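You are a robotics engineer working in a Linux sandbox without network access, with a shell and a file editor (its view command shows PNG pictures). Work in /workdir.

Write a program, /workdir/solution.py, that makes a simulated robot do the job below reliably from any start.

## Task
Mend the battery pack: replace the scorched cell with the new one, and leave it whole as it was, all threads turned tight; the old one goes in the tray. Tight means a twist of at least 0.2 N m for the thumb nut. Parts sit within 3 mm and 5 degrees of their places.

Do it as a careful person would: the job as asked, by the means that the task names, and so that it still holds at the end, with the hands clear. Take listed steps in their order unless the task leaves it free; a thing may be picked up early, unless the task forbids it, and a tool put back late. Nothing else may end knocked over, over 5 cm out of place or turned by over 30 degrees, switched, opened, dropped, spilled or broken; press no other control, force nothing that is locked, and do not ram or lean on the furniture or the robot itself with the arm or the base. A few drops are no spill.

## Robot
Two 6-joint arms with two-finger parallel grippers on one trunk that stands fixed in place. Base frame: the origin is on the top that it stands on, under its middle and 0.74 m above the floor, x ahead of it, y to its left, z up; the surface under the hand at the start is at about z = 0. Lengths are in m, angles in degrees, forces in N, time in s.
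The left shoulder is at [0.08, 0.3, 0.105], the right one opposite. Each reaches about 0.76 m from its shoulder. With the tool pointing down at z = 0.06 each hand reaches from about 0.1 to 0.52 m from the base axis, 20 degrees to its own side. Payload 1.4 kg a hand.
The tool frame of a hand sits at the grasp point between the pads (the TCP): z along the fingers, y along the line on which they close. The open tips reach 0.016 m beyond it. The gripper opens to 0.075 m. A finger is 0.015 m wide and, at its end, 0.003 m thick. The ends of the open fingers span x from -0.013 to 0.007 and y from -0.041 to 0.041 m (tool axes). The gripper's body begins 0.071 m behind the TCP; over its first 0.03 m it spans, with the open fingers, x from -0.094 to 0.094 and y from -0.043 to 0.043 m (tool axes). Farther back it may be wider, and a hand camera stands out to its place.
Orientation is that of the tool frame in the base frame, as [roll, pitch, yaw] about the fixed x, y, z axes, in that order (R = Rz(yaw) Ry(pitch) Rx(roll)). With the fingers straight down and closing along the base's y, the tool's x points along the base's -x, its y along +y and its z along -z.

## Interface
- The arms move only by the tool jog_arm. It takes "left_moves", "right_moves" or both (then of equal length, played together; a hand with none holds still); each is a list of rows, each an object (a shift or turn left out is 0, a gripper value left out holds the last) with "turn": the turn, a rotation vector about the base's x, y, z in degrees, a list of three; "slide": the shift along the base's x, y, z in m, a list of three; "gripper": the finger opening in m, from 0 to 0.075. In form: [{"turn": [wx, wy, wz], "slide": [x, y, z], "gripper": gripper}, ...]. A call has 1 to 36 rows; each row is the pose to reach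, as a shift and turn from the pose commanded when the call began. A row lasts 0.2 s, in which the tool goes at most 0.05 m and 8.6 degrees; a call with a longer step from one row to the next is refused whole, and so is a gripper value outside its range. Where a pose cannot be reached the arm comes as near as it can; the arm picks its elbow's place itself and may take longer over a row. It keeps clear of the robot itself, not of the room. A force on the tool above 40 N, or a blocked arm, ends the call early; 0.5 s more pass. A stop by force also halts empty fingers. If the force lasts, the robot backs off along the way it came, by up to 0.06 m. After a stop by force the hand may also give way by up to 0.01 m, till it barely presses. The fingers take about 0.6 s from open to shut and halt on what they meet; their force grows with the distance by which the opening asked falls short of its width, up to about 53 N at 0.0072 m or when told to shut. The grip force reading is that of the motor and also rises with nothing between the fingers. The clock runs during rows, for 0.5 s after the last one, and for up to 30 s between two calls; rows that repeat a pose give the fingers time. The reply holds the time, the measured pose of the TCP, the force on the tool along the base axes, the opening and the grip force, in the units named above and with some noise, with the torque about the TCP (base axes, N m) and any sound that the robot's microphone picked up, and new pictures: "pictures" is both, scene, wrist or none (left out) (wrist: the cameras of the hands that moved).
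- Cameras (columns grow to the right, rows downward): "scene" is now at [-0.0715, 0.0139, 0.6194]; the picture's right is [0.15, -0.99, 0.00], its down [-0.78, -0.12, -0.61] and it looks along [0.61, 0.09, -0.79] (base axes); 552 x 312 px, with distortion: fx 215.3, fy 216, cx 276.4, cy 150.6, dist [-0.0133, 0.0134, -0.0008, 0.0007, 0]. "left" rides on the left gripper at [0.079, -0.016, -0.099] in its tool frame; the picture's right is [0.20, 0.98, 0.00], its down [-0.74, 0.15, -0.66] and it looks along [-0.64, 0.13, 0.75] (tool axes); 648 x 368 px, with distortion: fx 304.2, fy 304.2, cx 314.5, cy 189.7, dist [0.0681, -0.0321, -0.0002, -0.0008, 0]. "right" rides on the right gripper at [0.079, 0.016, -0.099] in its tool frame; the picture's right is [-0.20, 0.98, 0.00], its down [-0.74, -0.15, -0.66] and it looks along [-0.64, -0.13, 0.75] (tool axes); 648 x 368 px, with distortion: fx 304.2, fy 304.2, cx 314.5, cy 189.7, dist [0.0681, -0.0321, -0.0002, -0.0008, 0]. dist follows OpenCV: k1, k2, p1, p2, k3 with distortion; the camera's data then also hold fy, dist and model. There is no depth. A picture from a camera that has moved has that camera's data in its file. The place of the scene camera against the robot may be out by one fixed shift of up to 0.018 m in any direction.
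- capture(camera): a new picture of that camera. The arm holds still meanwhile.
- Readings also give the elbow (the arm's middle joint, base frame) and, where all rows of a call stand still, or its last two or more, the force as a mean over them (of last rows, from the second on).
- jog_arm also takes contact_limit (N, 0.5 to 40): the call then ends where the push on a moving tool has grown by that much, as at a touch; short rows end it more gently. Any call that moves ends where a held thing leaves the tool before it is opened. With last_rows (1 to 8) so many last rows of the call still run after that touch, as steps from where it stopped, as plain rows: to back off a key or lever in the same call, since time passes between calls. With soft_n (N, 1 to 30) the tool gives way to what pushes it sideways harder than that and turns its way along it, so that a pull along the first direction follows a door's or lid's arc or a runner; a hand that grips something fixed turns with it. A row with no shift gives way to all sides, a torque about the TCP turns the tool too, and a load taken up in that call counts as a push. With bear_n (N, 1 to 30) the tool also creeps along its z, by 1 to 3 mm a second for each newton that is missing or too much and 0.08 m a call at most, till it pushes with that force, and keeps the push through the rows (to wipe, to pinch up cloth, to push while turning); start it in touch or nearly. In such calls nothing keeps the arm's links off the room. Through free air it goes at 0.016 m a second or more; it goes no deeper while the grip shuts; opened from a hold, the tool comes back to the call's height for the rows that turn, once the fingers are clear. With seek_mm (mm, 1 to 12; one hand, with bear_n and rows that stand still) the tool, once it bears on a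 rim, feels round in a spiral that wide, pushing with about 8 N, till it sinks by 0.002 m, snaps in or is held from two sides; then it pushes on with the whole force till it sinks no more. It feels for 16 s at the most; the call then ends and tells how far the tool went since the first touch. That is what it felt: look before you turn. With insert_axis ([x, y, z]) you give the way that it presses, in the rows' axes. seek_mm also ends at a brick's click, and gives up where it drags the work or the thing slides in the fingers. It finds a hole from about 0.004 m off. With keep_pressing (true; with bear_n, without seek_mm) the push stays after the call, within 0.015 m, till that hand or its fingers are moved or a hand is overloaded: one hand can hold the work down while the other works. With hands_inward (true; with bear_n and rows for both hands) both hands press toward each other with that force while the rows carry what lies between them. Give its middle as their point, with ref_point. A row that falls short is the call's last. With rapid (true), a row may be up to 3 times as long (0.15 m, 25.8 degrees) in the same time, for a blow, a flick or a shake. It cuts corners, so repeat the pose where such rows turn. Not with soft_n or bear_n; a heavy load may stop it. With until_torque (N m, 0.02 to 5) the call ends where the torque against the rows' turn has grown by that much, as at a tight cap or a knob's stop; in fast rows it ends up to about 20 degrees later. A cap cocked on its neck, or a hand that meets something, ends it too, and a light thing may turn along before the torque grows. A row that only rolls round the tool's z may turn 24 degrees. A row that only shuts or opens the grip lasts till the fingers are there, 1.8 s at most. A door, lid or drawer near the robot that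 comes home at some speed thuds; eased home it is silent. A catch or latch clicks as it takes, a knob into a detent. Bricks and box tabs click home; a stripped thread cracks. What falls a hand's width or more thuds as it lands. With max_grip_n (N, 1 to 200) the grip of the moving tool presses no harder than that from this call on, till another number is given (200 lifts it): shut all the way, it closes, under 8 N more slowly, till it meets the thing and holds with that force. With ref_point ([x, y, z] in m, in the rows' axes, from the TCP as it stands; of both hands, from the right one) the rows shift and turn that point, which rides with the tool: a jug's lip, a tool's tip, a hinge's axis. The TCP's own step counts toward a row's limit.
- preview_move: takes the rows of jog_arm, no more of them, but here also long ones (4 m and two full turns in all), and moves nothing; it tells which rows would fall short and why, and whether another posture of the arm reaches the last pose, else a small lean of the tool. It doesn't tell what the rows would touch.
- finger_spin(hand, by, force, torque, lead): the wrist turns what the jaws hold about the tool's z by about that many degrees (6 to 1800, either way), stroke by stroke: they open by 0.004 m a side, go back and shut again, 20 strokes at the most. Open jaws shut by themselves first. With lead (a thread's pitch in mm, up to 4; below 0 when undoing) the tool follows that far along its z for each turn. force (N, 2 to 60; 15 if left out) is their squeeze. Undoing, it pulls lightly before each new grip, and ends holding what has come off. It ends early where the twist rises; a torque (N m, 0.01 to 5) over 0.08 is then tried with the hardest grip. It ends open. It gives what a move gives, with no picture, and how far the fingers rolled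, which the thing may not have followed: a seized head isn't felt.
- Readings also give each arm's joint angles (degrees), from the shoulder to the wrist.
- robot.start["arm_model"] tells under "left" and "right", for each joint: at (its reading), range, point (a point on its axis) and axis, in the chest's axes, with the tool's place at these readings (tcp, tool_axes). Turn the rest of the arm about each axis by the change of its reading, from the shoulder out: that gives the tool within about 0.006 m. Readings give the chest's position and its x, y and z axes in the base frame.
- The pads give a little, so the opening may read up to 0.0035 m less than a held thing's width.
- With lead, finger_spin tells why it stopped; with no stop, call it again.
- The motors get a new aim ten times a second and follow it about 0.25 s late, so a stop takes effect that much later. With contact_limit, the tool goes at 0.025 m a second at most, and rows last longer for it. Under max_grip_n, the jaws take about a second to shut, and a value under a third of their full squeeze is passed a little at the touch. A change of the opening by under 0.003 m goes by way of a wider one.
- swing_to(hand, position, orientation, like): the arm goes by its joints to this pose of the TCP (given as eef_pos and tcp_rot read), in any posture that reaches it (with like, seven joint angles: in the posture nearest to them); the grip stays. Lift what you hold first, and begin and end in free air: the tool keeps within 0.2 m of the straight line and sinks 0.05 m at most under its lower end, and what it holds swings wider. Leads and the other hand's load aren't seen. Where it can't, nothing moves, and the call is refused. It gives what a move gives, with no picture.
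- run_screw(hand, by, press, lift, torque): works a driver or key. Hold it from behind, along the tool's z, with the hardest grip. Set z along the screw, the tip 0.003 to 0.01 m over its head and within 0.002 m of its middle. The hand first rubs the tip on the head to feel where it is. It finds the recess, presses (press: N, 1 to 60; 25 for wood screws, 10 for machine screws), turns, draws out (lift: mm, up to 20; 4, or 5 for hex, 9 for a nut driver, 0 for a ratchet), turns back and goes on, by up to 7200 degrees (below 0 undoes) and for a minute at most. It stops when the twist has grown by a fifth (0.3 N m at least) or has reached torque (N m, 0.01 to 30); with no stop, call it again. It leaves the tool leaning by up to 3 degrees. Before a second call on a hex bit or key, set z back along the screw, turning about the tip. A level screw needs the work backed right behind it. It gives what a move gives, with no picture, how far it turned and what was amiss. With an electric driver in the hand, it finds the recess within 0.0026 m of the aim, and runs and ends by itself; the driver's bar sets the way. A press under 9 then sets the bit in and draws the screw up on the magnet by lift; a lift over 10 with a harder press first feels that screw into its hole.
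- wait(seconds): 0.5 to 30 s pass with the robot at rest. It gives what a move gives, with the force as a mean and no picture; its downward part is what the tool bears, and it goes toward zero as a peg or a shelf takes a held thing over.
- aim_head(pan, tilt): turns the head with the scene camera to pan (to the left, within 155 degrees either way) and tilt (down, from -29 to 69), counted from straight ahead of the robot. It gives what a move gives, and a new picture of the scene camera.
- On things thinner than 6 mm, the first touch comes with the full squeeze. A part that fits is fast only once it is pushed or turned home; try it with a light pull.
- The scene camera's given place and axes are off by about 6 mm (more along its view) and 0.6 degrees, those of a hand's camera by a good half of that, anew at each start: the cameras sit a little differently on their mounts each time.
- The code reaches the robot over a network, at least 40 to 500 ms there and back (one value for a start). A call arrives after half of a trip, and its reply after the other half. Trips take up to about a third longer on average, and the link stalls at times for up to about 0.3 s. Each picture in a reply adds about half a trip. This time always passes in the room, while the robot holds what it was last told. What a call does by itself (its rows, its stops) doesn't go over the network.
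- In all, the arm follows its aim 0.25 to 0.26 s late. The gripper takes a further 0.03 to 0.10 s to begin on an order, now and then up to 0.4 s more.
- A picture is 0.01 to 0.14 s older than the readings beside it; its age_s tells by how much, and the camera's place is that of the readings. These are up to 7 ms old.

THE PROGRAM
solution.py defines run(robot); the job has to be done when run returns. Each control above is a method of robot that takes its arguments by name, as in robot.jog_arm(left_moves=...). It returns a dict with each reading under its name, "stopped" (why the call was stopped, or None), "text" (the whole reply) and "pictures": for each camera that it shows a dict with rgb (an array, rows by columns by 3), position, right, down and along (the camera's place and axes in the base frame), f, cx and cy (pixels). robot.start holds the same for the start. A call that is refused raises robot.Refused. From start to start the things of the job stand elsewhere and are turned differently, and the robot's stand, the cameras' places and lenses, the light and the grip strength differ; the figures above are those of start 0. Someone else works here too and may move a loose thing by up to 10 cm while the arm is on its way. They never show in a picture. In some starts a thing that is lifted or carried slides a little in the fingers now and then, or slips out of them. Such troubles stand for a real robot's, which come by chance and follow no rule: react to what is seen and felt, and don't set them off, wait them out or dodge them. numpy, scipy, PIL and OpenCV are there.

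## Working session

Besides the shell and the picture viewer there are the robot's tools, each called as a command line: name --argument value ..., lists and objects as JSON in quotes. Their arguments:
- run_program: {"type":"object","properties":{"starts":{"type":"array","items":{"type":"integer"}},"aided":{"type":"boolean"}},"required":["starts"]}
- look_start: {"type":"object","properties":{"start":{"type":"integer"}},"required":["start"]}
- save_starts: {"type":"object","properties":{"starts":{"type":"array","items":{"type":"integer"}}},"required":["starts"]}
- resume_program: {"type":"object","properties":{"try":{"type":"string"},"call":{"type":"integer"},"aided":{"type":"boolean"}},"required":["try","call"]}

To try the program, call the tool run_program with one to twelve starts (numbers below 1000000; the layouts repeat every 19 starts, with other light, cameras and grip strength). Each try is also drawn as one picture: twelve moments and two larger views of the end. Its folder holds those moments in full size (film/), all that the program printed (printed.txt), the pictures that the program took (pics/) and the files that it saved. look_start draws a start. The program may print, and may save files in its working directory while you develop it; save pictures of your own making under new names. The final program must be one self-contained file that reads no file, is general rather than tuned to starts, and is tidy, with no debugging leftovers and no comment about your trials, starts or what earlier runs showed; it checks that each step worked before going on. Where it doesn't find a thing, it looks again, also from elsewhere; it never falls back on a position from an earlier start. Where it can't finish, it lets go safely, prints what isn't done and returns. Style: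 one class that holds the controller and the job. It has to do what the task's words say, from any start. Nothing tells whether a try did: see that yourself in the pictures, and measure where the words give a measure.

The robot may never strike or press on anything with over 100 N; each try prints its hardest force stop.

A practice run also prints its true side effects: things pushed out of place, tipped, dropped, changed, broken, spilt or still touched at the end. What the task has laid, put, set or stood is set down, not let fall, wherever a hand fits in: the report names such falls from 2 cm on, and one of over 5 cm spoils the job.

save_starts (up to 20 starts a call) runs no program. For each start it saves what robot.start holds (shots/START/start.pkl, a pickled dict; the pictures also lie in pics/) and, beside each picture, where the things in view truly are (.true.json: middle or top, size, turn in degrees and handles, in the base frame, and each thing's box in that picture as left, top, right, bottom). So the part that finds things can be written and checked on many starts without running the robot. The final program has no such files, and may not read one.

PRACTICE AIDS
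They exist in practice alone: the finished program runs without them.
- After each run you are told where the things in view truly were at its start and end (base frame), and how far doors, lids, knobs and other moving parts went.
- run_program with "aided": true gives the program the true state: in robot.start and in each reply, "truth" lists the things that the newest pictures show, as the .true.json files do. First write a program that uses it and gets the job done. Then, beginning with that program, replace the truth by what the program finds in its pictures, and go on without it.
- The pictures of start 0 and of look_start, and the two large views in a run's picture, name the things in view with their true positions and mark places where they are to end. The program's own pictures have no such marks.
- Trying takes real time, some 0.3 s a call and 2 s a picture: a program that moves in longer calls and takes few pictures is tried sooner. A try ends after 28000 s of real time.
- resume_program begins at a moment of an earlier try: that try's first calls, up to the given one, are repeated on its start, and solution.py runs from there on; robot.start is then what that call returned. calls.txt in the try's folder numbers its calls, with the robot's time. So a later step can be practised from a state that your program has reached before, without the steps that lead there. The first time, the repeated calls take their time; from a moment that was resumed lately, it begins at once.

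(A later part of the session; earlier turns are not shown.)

```bash
cd /workdir; wc -l src/*.py; cat src/job.py
```

```text
  302 src/ctrl.py
   83 src/devbase.py
   79 src/geom.py
  747 src/job.py
   65 src/kin.py
   21 src/model.py
  114 src/shapes.py
  314 src/vision.py
 1725 total
    def fit_pack(self, view, guess, span):
        """The best of several fits of the pack to a picture."""
        def starts():
            yield guess
            yield search(view, shape, guess, span, turns, self.load())[0]
            for x, y in ((8, 0), (-8, 0), (0, 8), (0, -8), (16, 0), (-16, 0)):
                yield guess @ shifted(x * MM, y * MM)

        turns = np.arange(-2, 3) * 5 * DEG if span < 0.03 else np.arange(-5, 6) * 5 * DEG
        shape, doubt = self.pack_shape(), 3 * self.pack_doubt() + np.diag(spread(12, 12, 0, 0, 0, 5) ** 2)
        return best_of((fit(view, shape, guess, doubt, self.load(), start=start) for start in starts()), 0.78)

    def watch_pack(self, span=0.015):
        """Takes a picture and learns from it where the pack is; gives the fit, or None if it isn't there."""
        view = self.look()
        if self.held:
            self.inspect(view)
        found = self.fit_pack(view, self.pack, span)
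        if found.support < 0.6 or found.count < 40:
            return None
        self.register(view, found)
        return found

    def inspect(self, view):
        """Measures how the held thing sits in the fingers."""
        tool = self.tool()
        axes = np.kron(np.eye(2), tool[:3, :3])
        doubt = axes @ np.diag(spread(3, 0.4, 3, 0.5, 3, 0.5) ** 2) @ axes.T
        fits = (fit(view, self.held.shape, tool @ self.held.frame, doubt, self.scenery(),
                    start=tool @ shifted(z=slide * MM) @ self.held.frame) for slide in (0, -4, 4, 8))
        found = best_of(fits, 0.8)
        if found.support > 0.6:
            self.held.frame = inverse(tool) @ found.frame
        return found

    # ------------------------------------------------------------ finding things

    def survey(self):
        """Finds the things on the bench with the scene camera, keeping the best sight of each."""
        picture = self.call("capture", camera="scene")["pictures"]["scene"]
        view = develop(picture, camera_frame(picture))
        ball = np.stack(combine(*[[-0.036, 0.036]] * 3), -1)
        for side in ("left", "right"):
            foot = self.foot_of(side)
            frames = links(foot, backward(foot, self.read_tool(side)))
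            chain = [foot * [1, 1, 0], *(frame[:3, 3] for frame in frames[1:5]), apply(frames[6], [-0.044, 0, -0.11])]
            for begin, end in zip(chain, chain[1:]):
                hide(view, np.vstack([begin + ball, end + ball]), grey=True)
            hide(view, apply(frames[6], HULL[(HULL[:, 2] > -0.11) & (HULL[:, 0] < 0.02)]), grey=True)
        for name, shape in (("tray", TRAY), ("pack", self.pack_shape()), ("holder", HOLDER),
                            ("leaflet", LEAFLET), ("new cell", CELL)):
            if name == "leaflet":
                frame, _ = search(view, shape, flat(0.55, 0, -np.pi / 2) @ LEANING, 0.35, np.arange(-80, 81, 8) * DEG)
                frame, score = search(view, shape, frame, 0.025, np.arange(-6, 7, 2) * DEG)
            else:
                paint, rests = KINDS[name.split()[0]]
                frame, score = scan(view, shape, paint, rests[:1])
            if name not in self.surveyed or score > self.surveyed[name].score:
                self.surveyed[name] = Record(shape=shape, frame=frame, score=score)
            if self.surveyed[name].score > 0.3:
                cover(view, shape, self.surveyed[name].frame)

    def viewpoints(self, place, distance):
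        """Tool frames from which the hand's camera sees a place from three sides; none if it is too far."""
        yaw, lean, more = combine(np.arange(0, 360, 15) * DEG, np.arange(0, 41, 10) * DEG, [0, 0.03])
        tools = pose(place) @ downward(yaw, lean) @ shifted(0.02 + more, 0, -distance - more)
        room = self.rate(tools, rise=0)
        score = np.where(room > 0.005, room - 0.015 * lean - 0.1 * more, -1)
        roll = np.nan_to_num(self.joints_for(tools)[:, 5])
        return [tools[(score - 0.02 * abs(roll - wanted)).argmax()] for wanted in (0, -1.2, 1.2) if score.max() > -1]

    def roam(self, place, distance):
        """Yields pictures of a place from three sides, and then of the rest of the bench."""
        spots = np.stack(combine([0.15, 0.33, 0.51], np.arange(-0.45, 0.46, 0.18), [0.06]), -1)
        spots = spots[on_bench(*spots.T[:2])]
        for spot in [None, *spots[np.linalg.norm(spots - place, axis=1).argsort()]]:
            for tool in self.viewpoints(place, distance) if spot is None else self.viewpoints(spot, 0.1)[:1]:
                self.travel(tool, grip=None if self.held else 0.075)
                yield self.look(calibrate=not self.held)

    def seek_pack(self):
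        """Finds the pack, and which way round it stands, from above it; gives the picture."""
        for view in self.roam(self.on_pack(0, 60), 0.09):
            for wide in (False, True):
                guess = scan(view, self.pack_shape(), ORANGE if "lid" in self.fitted else TEAL,
                             [UPRIGHT])[0] if wide else self.pack
                found = max((self.fit_pack(view, guess @ turned(Z, turn), 0.05) for turn in (0, np.pi)),
                            key=lambda found: found.support)
                if found.support > 0.66 and found.count > 150:
                    self.pack = flat(*found.frame[:2, 3], heading(found.frame))
                    self.unsettle(0.03, 10)
                    self.register(view, found)
                    return view
        raise RuntimeError("the pack can't be found")

    def hover(self, goal, **options):
        """Takes the hand to goal(), a frame that depends on where the pack is seen."""
        for _ in range(3):
            aim = goal()
            self.travel(aim, **options)
            self.unsettle(0.001, 0.5)
            if not self.watch_pack():
                self.seek_pack()
            elif np.linalg.norm(goal()[:3, 3] - aim[:3, 3]) < 0.008:
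                self.home = self.pack if self.home is None else self.home
                return
        raise RuntimeError("the pack can't be made out from near by")

    def sight(self, view, name, span=0.025):
        """Seeks a loose thing in a picture, so far round its last place or, with no span, all over."""
        thing, others = self.things[name], self.scenery(name) + self.load()
        spins = span and thing.shape[:, 7].all() and abs(thing.frame[2, 2]) > 0.9
        if span:
            guesses = [thing.frame @ end for end in (UPRIGHT, FLIP)[:1 + (name == "new cell")]]
            guesses += [search(view, thing.shape, guess, span, [0] if spins else np.radians([-8, -4, 0, 4, 8]),
                               others)[0] for guess in guesses]
        else:
            for body in others:
                cover(view, *body)
            guesses = [scan(view, thing.shape, *KINDS[name.split()[0]])[0]]
        fits = [best_fit(view, thing.shape, guess, spread(8, 8, 1.5, 0.5, 0.5, 0.1 if spins else 5), others)
                for guess in guesses]
        found = max(fits, key=lambda found: found.support * (found.count > 25)
                    + search(view, thing.shape, found.frame, 2 * MM, others=others)[1])
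        if found.support > 0.6 and found.count > 25:
            thing.frame = found.frame
        return thing.frame is found.frame

    def locate(self, name):
        """Measures where a loose thing is; False if that is not where it was believed to be."""
        before, start, gap = self.things[name].frame, self.tool(), self.reading("finger_gap")
        near = self.sight(self.look(), name)
        if not (near or any(self.sight(view, name, None) for view in self.roam(before[:3, 3], 0.12))):
            raise RuntimeError(f"the {name} can't be found")
        now = self.things[name].frame
        if np.linalg.norm(now[:3, 3] - before[:3, 3]) > 0.008 or now[:3, 2] @ before[:3, 2] < 0.95:
            return False
        if not near:
            self.things[name].frame = pose(now[:3, 3], before[:3, :3])
            self.travel(start, grip=None if self.held else gap)
        return True

    def refine(self, name):
        """Corrects the place of a loose thing between the fingers, if a picture shows it well."""
        thing = self.things[name]
        found = best_fit(self.look(), thing.shape, thing.frame, spread(3, 3, 1.5, 0.5, 0.5, 1), self.scenery(name))
        if found.support > 0.6 and np.linalg.norm(difference(found.frame, thing.frame)[:3]) < 0.008:
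            thing.frame = found.frame
        return found

    def scorched_slot(self, view):
        """The one slot whose cell shows no colour of a sound one, if the picture tells."""
        pixels = np.argwhere(view.seen[::2, ::2])[:, ::-1] * 2.0
        depth, paint, _ = cast(view, [(self.pack_shape(), self.pack)], pixels)
        x, _, z = apply(inverse(self.pack), view.frame[:3, 3] + rays(view, pixels) * depth[:, None]).T / MM
        green = -sample(view.tone, pixels)[:, 1]
        sides = [green[(paint == TEAL) & (abs(x - slot) < 8) & (z > 33) & (z < 57)] for slot in SLOTS]
        colours = np.array([np.median(side) if len(side) > 15 else np.inf for side in sides])
        order = np.argsort(colours)
        return order[0] if colours[order[0]] < 0.15 and 0.3 < colours[order[1]] < np.inf else None

    # ------------------------------------------------------------ taking and setting down

    def on_pack(self, x, z):
        return apply(self.pack, np.stack(np.broadcast_arrays(x, 0, z), -1) * MM)

    def berth(self, name):
        """Where a part sits in the pack, as x and z, and how far above that it first catches; in mm."""
        if name.startswith("nut"):
            return POSTS[int(name[-1])], NUT_SEAT + THREAD, STUD_TOP - NUT_SEAT - THREAD
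        return (0, LID_SEAT, STUD_TOP - LID_SEAT) if name == "lid" else (SLOTS[self.slot], CELL_SEAT, SOCKET)

    def seat(self, name):
        return pose(self.on_pack(*self.berth(name)[:2]), self.pack[:3, :3])

    def hold(self, name, shape, frame):
        """Shuts the fingers on a thing that lies between them."""
        gap = self.grip(0, 40)
        if abs(gap + 0.0015 - 2 * bounds(shape)[0, 3]) > 0.004:
            raise RuntimeError(f"the fingers missed the {name}")
        self.things.pop(name, None)
        self.fitted.pop(name, None)
        self.held = Record(name=name, shape=shape, frame=inverse(self.tool()) @ frame, gap=gap)
        self.held.frame[1, 3] = 0

    def note_let_go(self):
        """Notes where the thing that has left the fingers will be: in its seat, or on the bench below."""
        name, shape, frame = self.held.name, self.held.shape, self.tool() @ self.held.frame
        x, z, mouth = self.berth(name)
        off = difference(frame, self.seat(name))[:3] / MM
        if np.hypot(*off[:2]) < 5 and off[2] < mouth - 2:
            self.fitted[name] = lifted(shape, x, z)
        else:
            self.things[name] = Record(shape=shape, frame=flat(*frame[:2, 3], heading(frame)) @ resting(shape, UPRIGHT))
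        self.held = None

    def lose(self):
        self.lost = self.held.name
        self.note_let_go()
        raise RuntimeError(f"the {self.lost} slipped out of the fingers")

    def release(self, wider=0.012):
        if self.held:
            self.note_let_go()
        self.grip(min(0.075, self.reading("finger_gap") + wider))

    def rise(self, height, **options):
        self.move(self.eased(raised(self.tool(), height)), **options)

    def pick(self, name, grasps):
        """Picks a loose thing up by the grasp that has most room; False if none has any."""
        thing = self.things[name]
        spins = ALL_ROUND if thing.shape[:, 7].all() else ALL_ROUND[:1]
        for _ in range(4):
            tools = (thing.frame @ spins[:, None] @ grasps).reshape(-1, 4, 4)
            score = np.where(abs(tools[:, 2, 1]) < 0.1, self.rate(tools, [name], 0.04), -1)
            if score.max() < 0.004:
                return False
            effort = np.abs(np.nan_to_num(self.joints_for(tools)) - self.joints()).max(1)
            spin, number = divmod((score - 0.002 * effort).argmax(), len(grasps))
            thing.frame, chosen = thing.frame @ spins[spin], grasps[number]
            clear = apply(thing.frame, skin(thing.shape))[:, 2].max() - apply(thing.frame @ chosen, HULL)[:, 2].min()
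            self.travel(self.eased(raised(thing.frame @ chosen, clear + 0.022)),
                        grip=2 * bounds(thing.shape)[0, 3] + 0.02)
            if self.locate(name):
                self.move(raised(thing.frame @ chosen, 0.01))
                self.refine(name)
                self.move(thing.frame @ chosen, pace=0.005)
                self.settle(thing.frame @ chosen, MM, 1)
                self.hold(name, thing.shape, thing.frame)
                return True
        raise RuntimeError(f"the {name} doesn't stay where it is seen")

    def fetch(self, name, grasps, makeshifts):
        """Picks a thing up by one of the grasps, if need be after moving it by a makeshift one."""
        if not self.pick(name, grasps):
            if self.pick(name, makeshifts):
                self.park(grasps)
            if not self.pick(name, grasps):
                raise RuntimeError(f"the hand can't get at the {name}")

    def bench_place(self, tilt, *later):
        """A free place of the bench for the held thing, tilted so, that also suits one of each later set of grasps."""
        x, y, yaw = combine(np.arange(0.1, 0.48, 0.02), np.arange(-0.42, 0.43, 0.02), np.arange(0, 360, 20) * DEG)
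        out = np.hypot(x - self.foot[0], y - self.foot[1])
        places = (flat(x, y, yaw) @ resting(self.held.shape, tilt))[on_bench(x, y) & (out > 0.17) & (out < 0.39)]
        apart = self.room(places, skin(self.held.shape))
        score = 0.7 * apart
        for grasps in [[inverse(self.held.frame)], *later]:
            left = score > 0
            score[left] = np.minimum(score[left], np.max([self.rate(places[left] @ tool) for tool in grasps], axis=0))
        if score.max() <= 0:
            raise RuntimeError(f"there is no room for the {self.held.name}")
        way = np.linalg.norm(places[:, :3, 3] - self.tool()[:3, 3], axis=1)
        return places[np.where(score > 0, score + 0.05 * apart.clip(0, 0.08) - 0.01 * way, -1).argmax()]

    def set_down(self, place, height=0.02, wider=0.014):
        """Brings the held thing to rest at a place, and opens the fingers."""
        self.travel(raised(place, height) @ inverse(self.held.frame))
        self.inspect(self.look())
        goal = place @ inverse(self.held.frame)
        self.move(raised(goal, -4 * MM), pace=0.004, touch=True)
        self.move(raised(self.tool(), -0.5 * MM), touch=True)
        name = self.held.name
        self.release(wider)
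        self.things[name].frame = place

    def park(self, *later):
        """Sets the held thing down, as it hangs, on a free place of the bench."""
< truncated lines 280-454 >
...erse(self.held.frame))
            if place is None:
                fitting = [tool for tool in grasp(18, np.arange(20, 61, 10)) if self.tray_place(tool) is not None]
                if not fitting:
                    raise RuntimeError("the tray is out of reach")
                self.park(fitting[1:2] or fitting)
                self.fetch(name, np.array(fitting[1:2] or fitting), TOP_GRASPS[:1])
                continue
            self.travel(raised(place, 0.045) @ inverse(self.held.frame))
            if self.locate("tray"):
                self.set_down(place, 0.045)
                return self.rise(0.04)
        raise RuntimeError("the tray doesn't stay where it is seen")

    def fit_new_cell(self):
        name = "new cell"
        if name in self.fitted:
            return
        self.stand_up(name)
        self.fetch(name, TOP_GRASPS[:1], grasp(18, np.arange(-50, 61, 10)))
        turns = turned(Z, np.array([0, np.pi]))
        turn = turns[slack(self.joints_for(raised(self.seat(name) @ turns, 0.03) @ TOP_GRASPS[0])).argmax()]
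        self.hover(lambda: self.beside_pack(raised(self.seat(name) @ turn, 0.032) @ inverse(self.held.frame)))
        self.move(raised(self.seat(name) @ turn, 0.032) @ inverse(self.held.frame), pace=0.008)
        self.watch_pack()
        self.insert(turn)
        self.rise(0.035)

    # ------------------------------------------------------------ the lid: contact board and spacer together

    def take_lid_off(self):
        if "lid" in self.fitted:
            self.take("lid", LID, LID_GRASPS)
            self.rise(0.04, pace=0.004)
            self.park()

    def fit_lid(self):
        if "lid" in self.fitted:
            return
        fitting = slack(self.joints_for(raised(self.seat("lid") @ LID_GRASPS, 0.04))) > 2
        self.fetch("lid", LID_GRASPS[fitting], grasp(5, *combine(np.arange(-20, 41, 10), [0, 180])))
        self.hover(lambda: self.beside_pack(raised(self.seat("lid"), 0.042) @ inverse(self.held.frame)))
        self.move(raised(self.seat("lid"), 0.04) @ inverse(self.held.frame), pace=0.008)
        self.watch_pack()
        self.insert(UPRIGHT)
        self.rise(0.035)

    # ------------------------------------------------------------ the nuts

    def at_nut(self, post, height, roll):
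        """The tool round a nut that stands so many mm above its seat, with the last joint at roll degrees."""
        return self.over(self.on_pack(POSTS[post], NUT_SEAT + 23.5 + height), roll * DEG)

    def nut_height(self, post):
        return np.clip(PITCH * self.undone[post] / 360, 0, THREAD)

    def count_turn(self, post, begin, end):
        """Notes that a nut is turned with the last joint going from one roll to another."""
        yaws = np.unwrap(heading(self.at_nut(post, 0, np.linspace(begin, end, 4))))
        self.undone[post] += 0.992 * (yaws[-1] - yaws[0]) / DEG
        self.fitted[f"nut {post}"] = lifted(NUT, POSTS[post], NUT_SEAT + self.nut_height(post))

    def reach_nut(self, post, roll):
        self.hover(lambda: self.at_nut(post, 20, roll), grip=0.034)
        self.move(self.at_nut(post, self.nut_height(post), roll))
        self.settle(self.at_nut(post, self.nut_height(post), roll), tries=1)

    def twirl(self, post, turn, push=0):
        """One stroke that turns a loose nut to the left by up to so many degrees, aimed so many mm too deep.

        The fingers then let go and swing back round the nut, over the terminals.
        """
        begin = np.sign(turn) * ROLL
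        end = begin - 2 * ROLL * np.clip(turn / STROKE, -1, 1)
        self.count_turn(post, begin, end)
        height = self.nut_height(post)
        forth = self.joints_for(self.at_nut(post, height - push, begin + (end - begin) * EASE))
        back = self.joints_for(self.at_nut(post, height + (6 - height) * HUMP, end + (begin - end) * EASE))
        if not self.follow(0.022, forth, 0.036, back, rapid=True):
            raise RuntimeError(f"the hand was stopped at a nut ({self.reply['stopped']})")
        self.unsettle(0.001, 0.7)
        if not (self.watch_pack() or self.watch_pack(0.04)):
            raise RuntimeError("the pack has shifted under the hand")

    def came_off(self, post):
        """Whether the pack still lies flat, rather than hanging from the nut in the fingers."""
        view, shape = self.look(), self.pack_shape()
        self.inspect(view)
        lift = difference(self.tool() @ self.held.frame, self.seat(self.held.name))[2]
        pivot = -np.sign(POSTS[post]) * BASE[0, 2]
        hanging = self.pack @ shifted(pivot) @ turned(Y, lift / (pivot - POSTS[post] * MM)) @ shifted(-pivot)
        lying, hanging = (best_of((fit(view, shape, frame, spread(4, 4, 1, 1, 0.5, 3), self.load(),
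                                       start=frame @ shifted(x * MM)) for x in (0, -4, 4)), 0.85)
                          for frame in (self.pack, hanging))
        return lift > 0.004 and lying.support > max(0.45, hanging.support)

    def take_nut_off(self, post):
        """Undoes a nut, the last of its thread under a light pull, and parks it."""
        name = f"nut {post}"
        if name not in self.fitted:
            return
        if not any(self.undone):
            self.bring_pack_near(0.005)
        self.reach_nut(post, ROLL)
        while self.undone[post] < FREE_TURN - 180:
            self.twirl(post, FREE_TURN - 140 - self.undone[post])
        height, turn = self.nut_height(post), FREE_TURN + 40 - self.undone[post]
        end = ROLL - 2 * ROLL * (turn / STROKE if turn > 20 else 1)
        self.count_turn(post, ROLL, end)
        self.hold(name, NUT, raised(self.seat(name), (height - THREAD) * MM))
        share = np.linspace(0, 1, 21)[1:]
        path = self.at_nut(post, height + np.minimum(4, 8 * share), ROLL + (end - ROLL) * share)
        jammed = not self.follow(self.joints_for(path), rapid=True, until_torque=0.08)
        self.rise(0.009, pace=0.003)
        if not self.came_off(post):
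            self.held, roll = None, self.joints()[5] / DEG
            back = min(ROLL, roll + 120 * jammed)
            self.undone[post] = FREE_TURN + 70 if jammed else self.undone[post]
            self.count_turn(post, roll, back)
            self.follow(self.joints_for(self.at_nut(post, THREAD, roll + (back - roll) * share)))
            raise RuntimeError(f"the {name} hasn't come off")
        self.undone[post] = FREE_TURN
        self.rise(0.012, pace=0.005)
        self.watch_pack()
        self.park()

    def fit_nut(self, post):
        name = f"nut {post}"
        if name in self.fitted:
            return
        self.fetch(name, grasp(10.5)[None], grasp(10.5, np.arange(-30, 41, 10)))
        turns = turned(Z, np.pi * (1 - post) + np.radians([-40, 40, -90, 90, 180]))
        fitting = self.rate(raised(self.seat(name) @ turns, 0.02) @ grasp(10.5), ["pack"], 0.003) > 0.008
        turn = turns[fitting.argmax()]
        self.hover(lambda: raised(self.seat(name) @ turn, 0.026) @ inverse(self.held.frame))
        self.insert(turn)
        self.rise(0.022)

    def run_nut_down(self, post):
        """Turns a nut down its thread, by count, to somewhat above its seat."""
        if self.undone[post] > 100:
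            self.reach_nut(post, -ROLL)
            while self.undone[post] > 100:
                self.twirl(post, 50 - self.undone[post], push=3 * (self.undone[post] > FREE_TURN - 400))
            self.rise(0.02)

    def wrench(self, post, force, first):
        """One stroke that turns a nut to the right, with the pack pressed to the bench through it by a force.

        The camera checks, after the first so many degrees and then often, whether the pack slides along. If so,
        the nut resists with more than the bench's friction, and the pack is turned back by it.
        Gives the degrees that the nut has gone, and whether the pack slid.
        """
        def play(path):
            if not self.follow(path, touch=True):
                raise RuntimeError(f"the hand was stopped at a nut ({self.reply['stopped']})")

        self.reach_nut(post, -ROLL)
        turns, before, slid = np.arange(0, 226, 5), self.pack, 0
        joints = self.joints_for(self.at_nut(post, 0.5, -ROLL) @ turned(Z, turns * DEG))
        spot = self.on_pack(INWARD * POSTS[post], NUT_SEAT)
        press = -force * np.array([levers(self.foot + self.shift, angles + self.offsets, spot)[2]
                                   for angles in joints]) / STIFFNESS
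        if abs(self.grip(0) + 0.0015 - 2 * NUT[0, 2]) > 0.004:
            raise RuntimeError(f"the fingers missed the nut {post}")
        if force:
            play(joints[0] + RAMP * press[0])
        stops = np.flatnonzero(turns >= first)[::4]
        for last, now in zip([0, *stops], stops):
            play((joints + press)[last + 1:now + 1])
            self.unsettle(0.004, 4)
            if not self.watch_pack(0.04):
                raise RuntimeError("the pack can't be made out from the nut")
            slid = difference(before, self.pack)[5] / DEG
            if slid > 6:
                break
        if force:
            play(joints[now] + (1 - RAMP) * press[now])
        if slid > 6:
            play(joints[:now][::-1][:round(slid / 5)])
            self.pack = before
            self.unsettle(0.004, 4)
        self.release(0.011)
        self.rise(0.02)
        return turns[now] - slid, slid > 6

    def tighten_nut(self, post):
        """Seats a nut, as far as the loose pack holds by its weight, and turns it on with the pack pressed down."""
        self.bring_pack_near(0.005)
        if self.wound[post] is None and not any(self.wrench(post, 0, 20)[1] for _ in range(5)):
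            raise RuntimeError(f"the nut {post} doesn't reach its seat")
        self.wound[post] = self.wound[post] or 0
        for _ in range(3):
            gone, slid = self.wrench(post, PRESS, max(20, 60 - self.wound[post]))
            self.wound[post] = self.wound[post] + gone if slid else 0
            if self.wound[post] > 45:
                return
        if self.wound[post] < 25:
            raise RuntimeError(f"the nut {post} doesn't get tight")

    # ------------------------------------------------------------ the job

    def choose_arm(self):
        """Surveys the bench and takes the arm that has to stretch least."""
        def stretch(side):
            places = np.array([self.surveyed[name].frame[:3, 3] for name in ("pack", "pack", "tray", "new cell")])
            return ((np.hypot(*(places - self.foot_of(side)).T[:2]) - 0.38).clip(0) ** 2).sum()

        self.survey()
        self.use(min(("left", "right"), key=stretch))
        self.pack = self.surveyed["pack"].frame
        self.note_survey(np.zeros(3))
        self.look(calibrate=True)

    def note_survey(self, error):
        self.things = {name: Record(shape=thing.shape, frame=pose(error) @ thing.frame)
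                       for name, thing in self.surveyed.items()
                       if name in ("tray", "new cell") or name != "pack" and thing.score > 0.3}

    def get_bearings(self):
        """Looks at the pack from three sides to learn the arm's errors and which cell is scorched."""
        self.slot = self.scorched_slot(self.seek_pack())
        self.survey()
        error = (self.pack - self.surveyed["pack"].frame)[:3, 3]
        self.note_survey(error * (np.linalg.norm(error) < 0.04))
        for tool in self.viewpoints(self.on_pack(0, 60), 0.08)[1:]:
            self.travel(tool)
            view = self.look(calibrate=True)
            found = self.fit_pack(view, self.pack, 0.025)
            if found.support > 0.6:
                self.register(view, found)
                self.slot = self.scorched_slot(view) if self.slot is None else self.slot
        if self.slot is None:
            raise RuntimeError("no cell can be told as the scorched one")
        for name in ("tray", "new cell"):
            if self.surveyed[name].score < 0.3:
                self.locate(name)
        del self.fitted[f"cell {self.slot}"]
        self.fitted["old cell"] = lifted(SCORCHED, SLOTS[self.slot], CELL_SEAT)
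        cell = self.things["new cell"]
        cell.shape, cell.frame = for_slot(CELL, self.slot), cell.frame @ turned(Y, np.pi * self.slot)

    def check_pack(self):
        """Draws the hand clear and sees that the pack stands whole."""
        self.seek_pack()

    def recover(self):
        """Gets the hand free and empty after a step has failed, and finds what has slipped from it."""
        if self.held:
            self.rise(0.015)
            self.park()
        else:
            self.release(0.01)
            self.rise(0.04)
        if self.lost in self.things and not self.in_tray(self.lost):
            self.locate(self.lost)
        self.lost = None

    def attempt(self, step, *arguments):
        for tries_left in (4, 3, 2, 1, 0):
            try:
                if tries_left < 4:
                    self.recover()
                return step(*arguments)
            except (RuntimeError, self.robot.Refused) as trouble:
                if not tries_left:
                    raise
                print(f"Trying again: {trouble}")

    def give_up(self):
        """Leaves the hand empty and clear, as far as that can be done safely."""
        self.lost = None
        try:
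            self.recover()
        except (RuntimeError, self.robot.Refused) as trouble:
            print(f"The hand can't get clear: {trouble}")

    def mend(self):
        steps = [("find the scorched cell", self.get_bearings),
                 ("bring the pack within reach", self.bring_pack_near),
                 ("stand the new cell the right way up", self.stand_up, "new cell"),
                 ("take off the first nut", self.take_nut_off, 0),
                 ("take off the second nut", self.take_nut_off, 1),
                 ("take off the board and spacer", self.take_lid_off),
                 ("put the scorched cell in the tray", self.discard_old_cell),
                 ("fit the new cell", self.fit_new_cell),
                 ("fit the spacer and board", self.fit_lid),
                 ("fit the first nut", self.fit_nut, 0),
                 ("run the first nut down", self.run_nut_down, 0),
                 ("fit the second nut", self.fit_nut, 1),
                 ("run the second nut down", self.run_nut_down, 1),
                 ("tighten the first nut", self.tighten_nut, 0),
                 ("tighten the second nut", self.tighten_nut, 1),
                 ("put the pack back in its place", self.put_pack_back),
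                 ("check the pack", self.check_pack)]
        self.choose_arm()
        for number, (_, *step) in enumerate(steps):
            try:
                self.attempt(*step)
            except (RuntimeError, self.robot.Refused) as trouble:
                self.give_up()
                print(f"Stopped, as {trouble}. Not done: {', '.join(step[0] for step in steps[number:])}.")
                return
        print("The pack is mended.")
```

```bash
cd /workdir; cat src/ctrl.py; cat tmp/e15.py; cat tmp/mk.py
```

```text
def finger_edges(gap):
    """The outline of both fingers' ends as the hand's camera sees it, in the tool's frame."""
    points, ways = [], []
    for side in (-1, 1):
        corners = (FINGER + [0, gap / 2, 0]) * [1, side, 1]
        for first, count in ((0, 30), (1, 5), (3, 16), (4, 24)):
            span = corners[first + 1] - corners[first]
            points.append(corners[first] + np.linspace(0.12, 0.88, count)[:, None] * span)
            ways.append(np.tile(-side * span / np.linalg.norm(span), (count, 1)))
    points = np.vstack(points)
    return Record(points=points, ways=np.vstack(ways),
                  paints=np.repeat([[TABLE], [BLACK]], len(points), 1))


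class PackMender:
    """Drives one arm, by sight of its hand camera, through the exchange of the cell."""

    def __init__(self, robot):
        self.robot, self.reply = robot, robot.start
        self.side = self.pack = self.home = self.slot = self.held = self.lost = self.aim = None
        self.fitted = {"base": BASE, "lid": lifted(LID, 0, LID_SEAT)}
        self.fitted.update({f"nut {k}": lifted(NUT, x, NUT_SEAT) for k, x in enumerate(POSTS)})
        self.fitted.update({f"cell {k}": lifted(for_slot(CELL, k), x, CELL_SEAT) for k, x in enumerate(SLOTS)})
        self.things, self.surveyed, self.undone, self.wound = {}, {}, [0, 0], [None, None]

    # ------------------------------------------------------------ the arm

    def use(self, side):
        """Takes this arm as the working one, knowing nothing yet of its errors."""
        self.side, self.foot = side, self.foot_of(side)
        self.offsets, self.play, self.shift = np.zeros(6), np.zeros(6), np.zeros(3)
        ties = np.eye(12)
        ties[6:9, :6] = -levers(self.foot, self.joints(), self.reading("eef_pos"))[:3]
        sizes = np.r_[np.radians([0.01, 0.8, 0.8, 3, 2, 3]), 0.002, 0.002, 0.002, 0.05, 0.05, 0.5]
        self.doubt = ties @ np.diag(sizes ** 2) @ ties.T
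        self.mount = inverse(self.read_tool(side)) @ camera_frame(self.robot.start["pictures"][side])
        self.mount_doubt = np.diag(spread(4, 4, 4, 0.4, 0.4, 0.4) ** 2)

    def foot_of(self, side):
        return np.array(self.reply["chest position"]) + [0.06, 0.3 if side == "left" else -0.3, 0]

    def call(self, control, **arguments):
        self.reply = {**self.reply, **getattr(self.robot, control)(**arguments)}
        return self.reply

    def reading(self, name):
        return self.reply[f"{self.side}_{name}"]

    def read_tool(self, side):
        turn = Rotation.from_euler("xyz", self.reply[f"{side}_tcp_rot"], degrees=True)
        return pose(self.reply[f"{side}_eef_pos"], turn.as_matrix())

    def joints(self):
        return backward(self.foot, self.read_tool(self.side))

    def tool_at(self, joints):
        return forward(self.foot + self.shift, joints + self.offsets + self.play)

    def tool(self):
        """Where the tool truly is, as far as the pictures have told."""
        return self.tool_at(self.joints())

    def joints_for(self, tool):
        return backward(self.foot + self.shift, tool) - self.offsets - self.play

    def over(self, place, roll):
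        """The tool pointing down at places, with the arm's last joint at these angles."""
        yaw = np.arctan2(place[..., 1] - self.foot[1], place[..., 0] - self.foot[0]) - roll
        for _ in range(4):
            yaw = yaw + np.nan_to_num(self.joints_for(pose(place) @ downward(yaw))[..., 5] - roll)
        return pose(place) @ downward(yaw)

    def eased(self, tool):
        """The tool leaned outward about its tip as far as the wrist needs."""
        out = tool[:3, 3] - self.foot
        tools = turned(np.cross(out, Z) / np.hypot(*out[:2]), np.arange(0, 60, 2) * DEG) @ pose(turn=tool[:3, :3])
        tools[:, :3, 3] = tool[:3, 3]
        return tools[np.argmax(slack(self.joints_for(tools)) > 0)]

    def follow(self, *parts, grip=None, touch=False, **options):
        """Plays paths of joint angles, each led by the joints' friction, and openings between them.

        After a path that ends in touch, the next one starts from its aim, not from where the tool is.
        """
        last = aim = self.joints() if self.aim is None else self.aim
        start, rows = forward(self.foot, last), []
        longest = np.array([0.048, 0.147]) * (3 if options.get("rapid") else 1)
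        for part in parts:
            if np.isscalar(part):
                rows.append((rows[-1][0] if rows else np.zeros(6), part))
                continue
            steps = np.diff(part, axis=0, prepend=[last])
            lead = FRICTION * np.tanh(steps * len(part) ** 0.5 / (0.12 * DEG))
            for goal in list(part + lead) + [part[-1] + lead[-1], part[-1]]:
                step = difference(forward(self.foot, goal), forward(self.foot, aim))
                count = int((np.linalg.norm(step.reshape(2, 3), axis=1) / longest).max()) + 1
                rows += [(difference(tool, start), grip)
                         for tool in forward(self.foot, np.linspace(aim, goal, count + 1)[1:])]
                aim, grip = goal, None
            last = part[-1]
        done, self.aim = np.zeros(6), None
        for first in range(0, len(rows), 36):
            moves = []
            for shift, opening in rows[first:first + 36]:
                turn = rotvec(rotation(shift[3:]) @ rotation(done[3:]).T)
                moves.append({"slide": (shift[:3] - done[:3]).tolist(), "turn": (turn / DEG).tolist()})
                if opening is not None:
                    moves[-1]["gripper"] = opening
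            done = shift
            stopped = self.call("jog_arm", **{f"{self.side}_moves": moves}, **options)["stopped"]
            if self.held and self.reading("finger_gap") < self.held.gap - 0.006:
                self.lose()
            if stopped:
                return False
        self.aim = last if touch else None
        return True

    def line(self, begin, end, pace=0.015):
        """Joint angles that take the tool straight from one frame to another."""
        step = difference(end, begin)
        count = int(max(np.linalg.norm(step[:3]) / pace, np.linalg.norm(step[3:]) / (6 * DEG))) + 1
        return self.joints_for(np.array([nudged(begin, step * (k + 1) / count) for k in range(count)]))

    def arc(self, begin, end):
        """Joint angles that lead evenly from one posture to another."""
        tools = forward(self.foot, np.linspace(begin, end, 9))
        steps = np.array([difference(b, a) for a, b in zip(tools, tools[1:])]).reshape(-1, 2, 3)
        count = int(8 * (np.linalg.norm(steps, axis=2) / [0.03, 7 * DEG]).max()) + 1
        return np.linspace(begin, end, count + 1)[1:]

    def move(self, goal, pace=0.015, **options):
        path = self.line(self.tool(), goal, pace)
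        if slack(path).min() < -2:
            raise RuntimeError("a place is out of the arm's reach")
        if not self.follow(path, **options):
            raise RuntimeError(f"the hand was stopped ({self.reply['stopped']})")

    def settle(self, goal, within=0.7 * MM, tries=2):
        """Works off what friction has left between the tool and its goal."""
        for _ in range(tries):
            miss = difference(goal, self.tool())
            if np.linalg.norm(miss[:3]) < within and np.linalg.norm(miss[3:]) < within / 0.08:
                break
            self.move(goal)

    def grip(self, width, force=200):
        self.follow(width, width, max_grip_n=force, touch=self.aim is not None)
        return self.reading("finger_gap")

    # ------------------------------------------------------------ keeping clear

    def obstacles(self):
        """The (shape, frame) bodies that stand on the bench, the robot's own included, by name."""
        bodies = {name: (thing.shape if name == "tray" else bounds(thing.shape), thing.frame)
                  for name, thing in self.things.items()}
        if "leaflet" in bodies:
            bodies["wall"] = WALL, self.things["leaflet"].frame @ inverse(LEANING)
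        return {**bodies, "pack": (bounds(BASE), self.pack), "stand": (STAND, np.eye(4)),
                "idle hand": (IDLE_HAND, self.read_tool("left" if self.side == "right" else "right"))}

    def room(self, frames, points, ignore=()):
        """For each frame, how near the points that it carries come to anything."""
        cloud = scatter(frames, points)
        return np.min([distance(shape, apply(inverse(frame), cloud)).min(-1)
                       for name, (shape, frame) in self.obstacles().items() if name not in ignore], axis=0)

    def arm_room(self, tools, points=HULL, ignore=()):
        """The same for the tool at these frames, and for the forearm behind it."""
        forearm = links(self.foot, self.joints_for(tools))[2]
        return np.fmin(self.room(tools, points, ignore),
                       self.room(forearm, np.outer([0, 0.5, 1], FOREARM), ["stand"]) - 0.05)

    def rate(self, tools, ignore=(), rise=0.025):
        """How well the hand fits in at each of these frames: its room in m, negative if it doesn't."""
        margin = np.minimum(slack(self.joints_for(tools)), slack(self.joints_for(raised(tools, rise))))
        score = np.full(len(tools), -1.0)
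        fits = margin > 1
        fits[fits] = scatter(tools[fits], HULL[HULL[:, 2] < -0.03])[..., 2].min(-1) > 0.008
        score[fits] = self.arm_room(tools[fits], HULL, ignore).clip(None, 0.04) * (margin[fits] / 8).clip(0.5, 1)
        return score

    def routes(self, goal):
        """Yields ways to a goal, in parts of joint angles: first the plain ones, then ones by random detours."""
        start, dice = self.tool(), np.random.default_rng(0)
        heights = (0, 0.05, 0.08, 0.11, 0.14, 0.17, 0.2)
        for detour, height in zip(*combine(range(30), heights)):
            tops = [self.eased(raised(tool, max(0, height - tool[2, 3]))) for tool in (start, goal)]
            high = self.joints_for(np.array(tops))
            middle = self.tool_at(high.mean(0))
            if detour == 0:
                vias = []
            elif detour == 1:
                vias = [self.joints_for(self.eased(pose((tops[0] + tops[1])[:3, 3] / 2, middle[:3, :3])))]
            else:
                vias = [(high.mean(0) + dice.normal(size=6) * np.radians([15, 15, 20, 20, 20, 20])).clip(*LIMITS)]
            stops = [high[0], *vias, high[1]]
            if np.isfinite(stops).all():
                parts = [self.line(start, tops[0], 0.025)] if height > start[2, 3] else []
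                parts += [np.vstack([self.arc(a, b) for a, b in zip(stops, stops[1:])])]
                parts += [self.line(tops[1], goal, 0.025)] if height > goal[2, 3] else []
                if slack(np.vstack(parts)).min() > -2:
                    yield parts

    def travel(self, goal, **options):
        """Takes the hand, and what it holds, to a goal on the way that keeps best clear."""
        def room(joints):
            tools = self.tool_at(joints)
            return np.minimum(self.arm_room(tools, points), scatter(tools, points)[..., 2].min(-1) + 0.01)

        self.play = np.zeros(6)
        if slack(self.joints_for(goal)) < -1:
            raise RuntimeError("a place is out of the arm's reach")
        points = HULL if self.held is None else np.vstack([HULL, apply(self.held.frame, skin(self.held.shape))])
        at_ends = room(np.array([self.joints(), self.joints_for(goal)])).min()
        best = Record(cost=np.inf, room=-np.inf)
        for number, parts in enumerate(self.routes(goal)):
            path = np.vstack([self.joints(), *parts])
            rooms = room(np.linspace(path[:-1], path[1:], 3)[1:])
            cost = (30 * np.exp(-rooms / 0.006) + 200 * np.exp(-rooms / 0.002)).sum() + len(path) + 2 * len(parts)
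            if cost < best.cost:
                best = Record(cost=cost, room=rooms.min(), parts=parts)
            if number > 12 and best.room > min(at_ends - MM, 0.015):
                break
        if best.room < min(at_ends, 0.003) - 0.003:
            raise RuntimeError("the arm finds no way to a place")
        if not self.follow(*best.parts, **options):
            raise RuntimeError(f"the hand was stopped on its way ({self.reply['stopped']})")

    # ------------------------------------------------------------ the hand's camera

    def look(self, calibrate=False):
        """A picture of the hand's camera, with the fingers masked out."""
        view = develop(self.call("capture", camera=self.side)["pictures"][self.side], self.mount)
        gap = self.reading("finger_gap")
        if calibrate:
            self.calibrate(view, gap)
        for hull in (FINGER[:5], np.vstack([FINGER[[0, 4, 5]], FINGER_ROOT])):
            for side in (-1, 1):
                hide(view, (hull + [0, gap / 2, 0]) * [1, side, 1])
        hide(view, (CARRIAGE - [0, gap / 2, 0]) * [1, -1 if self.side == "left" else 1, 1])
        view.frame = self.tool() @ self.mount
        return view

    def calibrate(self, view, gap):
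        """Learns from the fingers' outline how the camera sits on the hand."""
        found = fit(view, None, np.eye(4), self.mount_doubt, edges=finger_edges(gap),
                    reaches=(26, 18, 12, 8, 5, 3, 2, 2))
        if found.support > 0.6:
            self.mount = view.frame = inverse(found.frame) @ self.mount
            self.mount_doubt = np.linalg.inv(np.linalg.inv(self.mount_doubt) + found.certainty)

    def bearing(self, state, play=1.0):
        """How the arm's errors, the pack's place and the joints' play bear on the pack as seen, and their doubt."""
        posture = self.foot + self.shift + state[6:9], self.joints() + self.offsets + state[:6] + state[12:]
        pack = nudged(self.pack, LEVEL @ state[9:12])
        turns = -levers(*posture, pack[:3, 3])
        return Record(camera=forward(*posture) @ self.mount, pack=pack, doubt=block_diag(self.doubt, play * np.diag(PLAY ** 2)),
                      slopes=np.hstack([turns, -np.eye(6, 3), LEVEL, turns]))

    def pack_doubt(self):
        """How far the pack may appear from where it is believed to be."""
        now = self.bearing(np.zeros(18))
        return now.slopes @ now.doubt @ now.slopes.T

    def register(self, view, found):
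        """Kalman step: a fit of the pack corrects the arm's errors and the pack's place.

        A surprising height or tilt is put down to passing play, a surprising place to the pack having moved.
        """
        seen, state = inverse(view.frame) @ found.frame, np.zeros(18)
        noise = np.linalg.inv(found.certainty + np.diag(spread(20, 20, 20, 9, 9, 9) ** -2))
        miss, doubt = difference(self.bearing(state).camera @ seen, self.pack), self.pack_doubt() + noise
        upright, level = (miss[k] @ np.linalg.solve(doubt[k][:, k], miss[k]) for k in ([2, 3, 4], [0, 1, 5]))
        if level > 16 + upright:
            self.unsettle(np.hypot(*miss[:2]), miss[5] / DEG)
        for _ in range(3):
            now = self.bearing(state, max(1, upright / 6) ** 2)
            gain = now.doubt @ now.slopes.T @ np.linalg.inv(now.slopes @ now.doubt @ now.slopes.T + noise)
            state = gain @ (difference(now.camera @ seen, now.pack) + now.slopes @ state)
        self.doubt = (now.doubt - gain @ now.slopes @ now.doubt)[:12, :12]
        self.offsets, self.shift, self.play = self.offsets + state[:6], self.shift + state[6:9], state[12:]
        self.pack = nudged(self.pack, LEVEL @ state[9:12])
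        view.frame = self.tool() @ self.mount

    def unsettle(self, shift, turn):
        """The pack may have moved by about so much."""
        self.doubt[9:, 9:] += np.diag([shift, shift, turn * DEG]) ** 2

    def pack_shape(self):
        return np.vstack(list(self.fitted.values()))

    def load(self):
        """What the hand holds, as a list of (shape, frame) bodies."""
        return [(self.held.shape, self.tool() @ self.held.frame)] if self.held else []

    def scenery(self, without=None):
        """The pack and the loose things, as a list of (shape, frame) bodies."""
        return [(self.pack_shape(), self.pack)] + [(thing.shape, thing.frame)
                                                   for name, thing in self.things.items() if name != without]

def job(s):
    global INWARD, PRESS
    s.choose_arm(); s.get_bearings(); s.attempt(s.bring_pack_near); s.mark('near')
    k=int(s.pack[0,3]*1e4)
    for post in (k%2,1-k%2):
        INWARD,PRESS=[(1,25),(0.75,25)][k//2%2]; print('>> variant',INWARD,PRESS)
        s.attempt(s.tighten_nut,post)
    print('RESULT wound',s.wound)
# mk.py experiment.py [run dir, mark]
import sys,pickle,base64
s=''.join(open(f'/workdir/src/{f}.py').read() for f in('geom','kin','model','shapes','vision','ctrl','job','devbase'))
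def hook(old,new):
    global s
    assert old in s,old
    s=s.replace(old,new+old,1)
hook("        if not self.follow(*best.parts","        self.last_room = best.room\n")
hook("        if found.support > 0.6 and found.count > 25:","        self.last_fit = found\n")
hook("        order = np.argsort(colours)","        self.last_colours = colours\n")
hook("        return lift > 0.004","        self.last_off = (lift * 1000, lying.support, hanging.support)\n")
if len(sys.argv)>2:
    st=pickle.load(open(sys.argv[2]+'/log.pkl','rb'))['marks'][sys.argv[3]]
    s+='\nimport base64\nSTATE=pickle.loads(base64.b64decode(%r))\n'%base64.b64encode(st); print('resume at call',pickle.loads(st)['n'])
s+=open(sys.argv[1]).read()+'''
def run(robot):
    if 'STATE' not in globals(): s=Dev(robot)
    else:
        s=Dev.__new__(Dev); s.log=[]; s.views=[]; s.t0=time.time(); s.robot,s.reply=robot,robot.start
        s.__dict__.update(STATE)
        if s.side+'_eef_pos' not in s.reply: s.call('wait',seconds=0.5)
    import sys,io; out=sys.stdout
    if not getattr(s,'fake',0): sys.stdout=io.StringIO()
    try: job(s)
    except Exception:
        import traceback; print(traceback.format_exc())
    finally:
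        s.save()
        if sys.stdout is not out:
            text=sys.stdout.getvalue(); sys.stdout=out; open('log.txt','w').write(text)
            print(' | '.join(l[:70] for l in text.split('\\n') if 'Trying' in l or 'Error' in l or 'RESULT' in l or 'Stopped' in l or 'mended' in l)[-300:])
'''
open('/workdir/solution.py','w').write(s)
```

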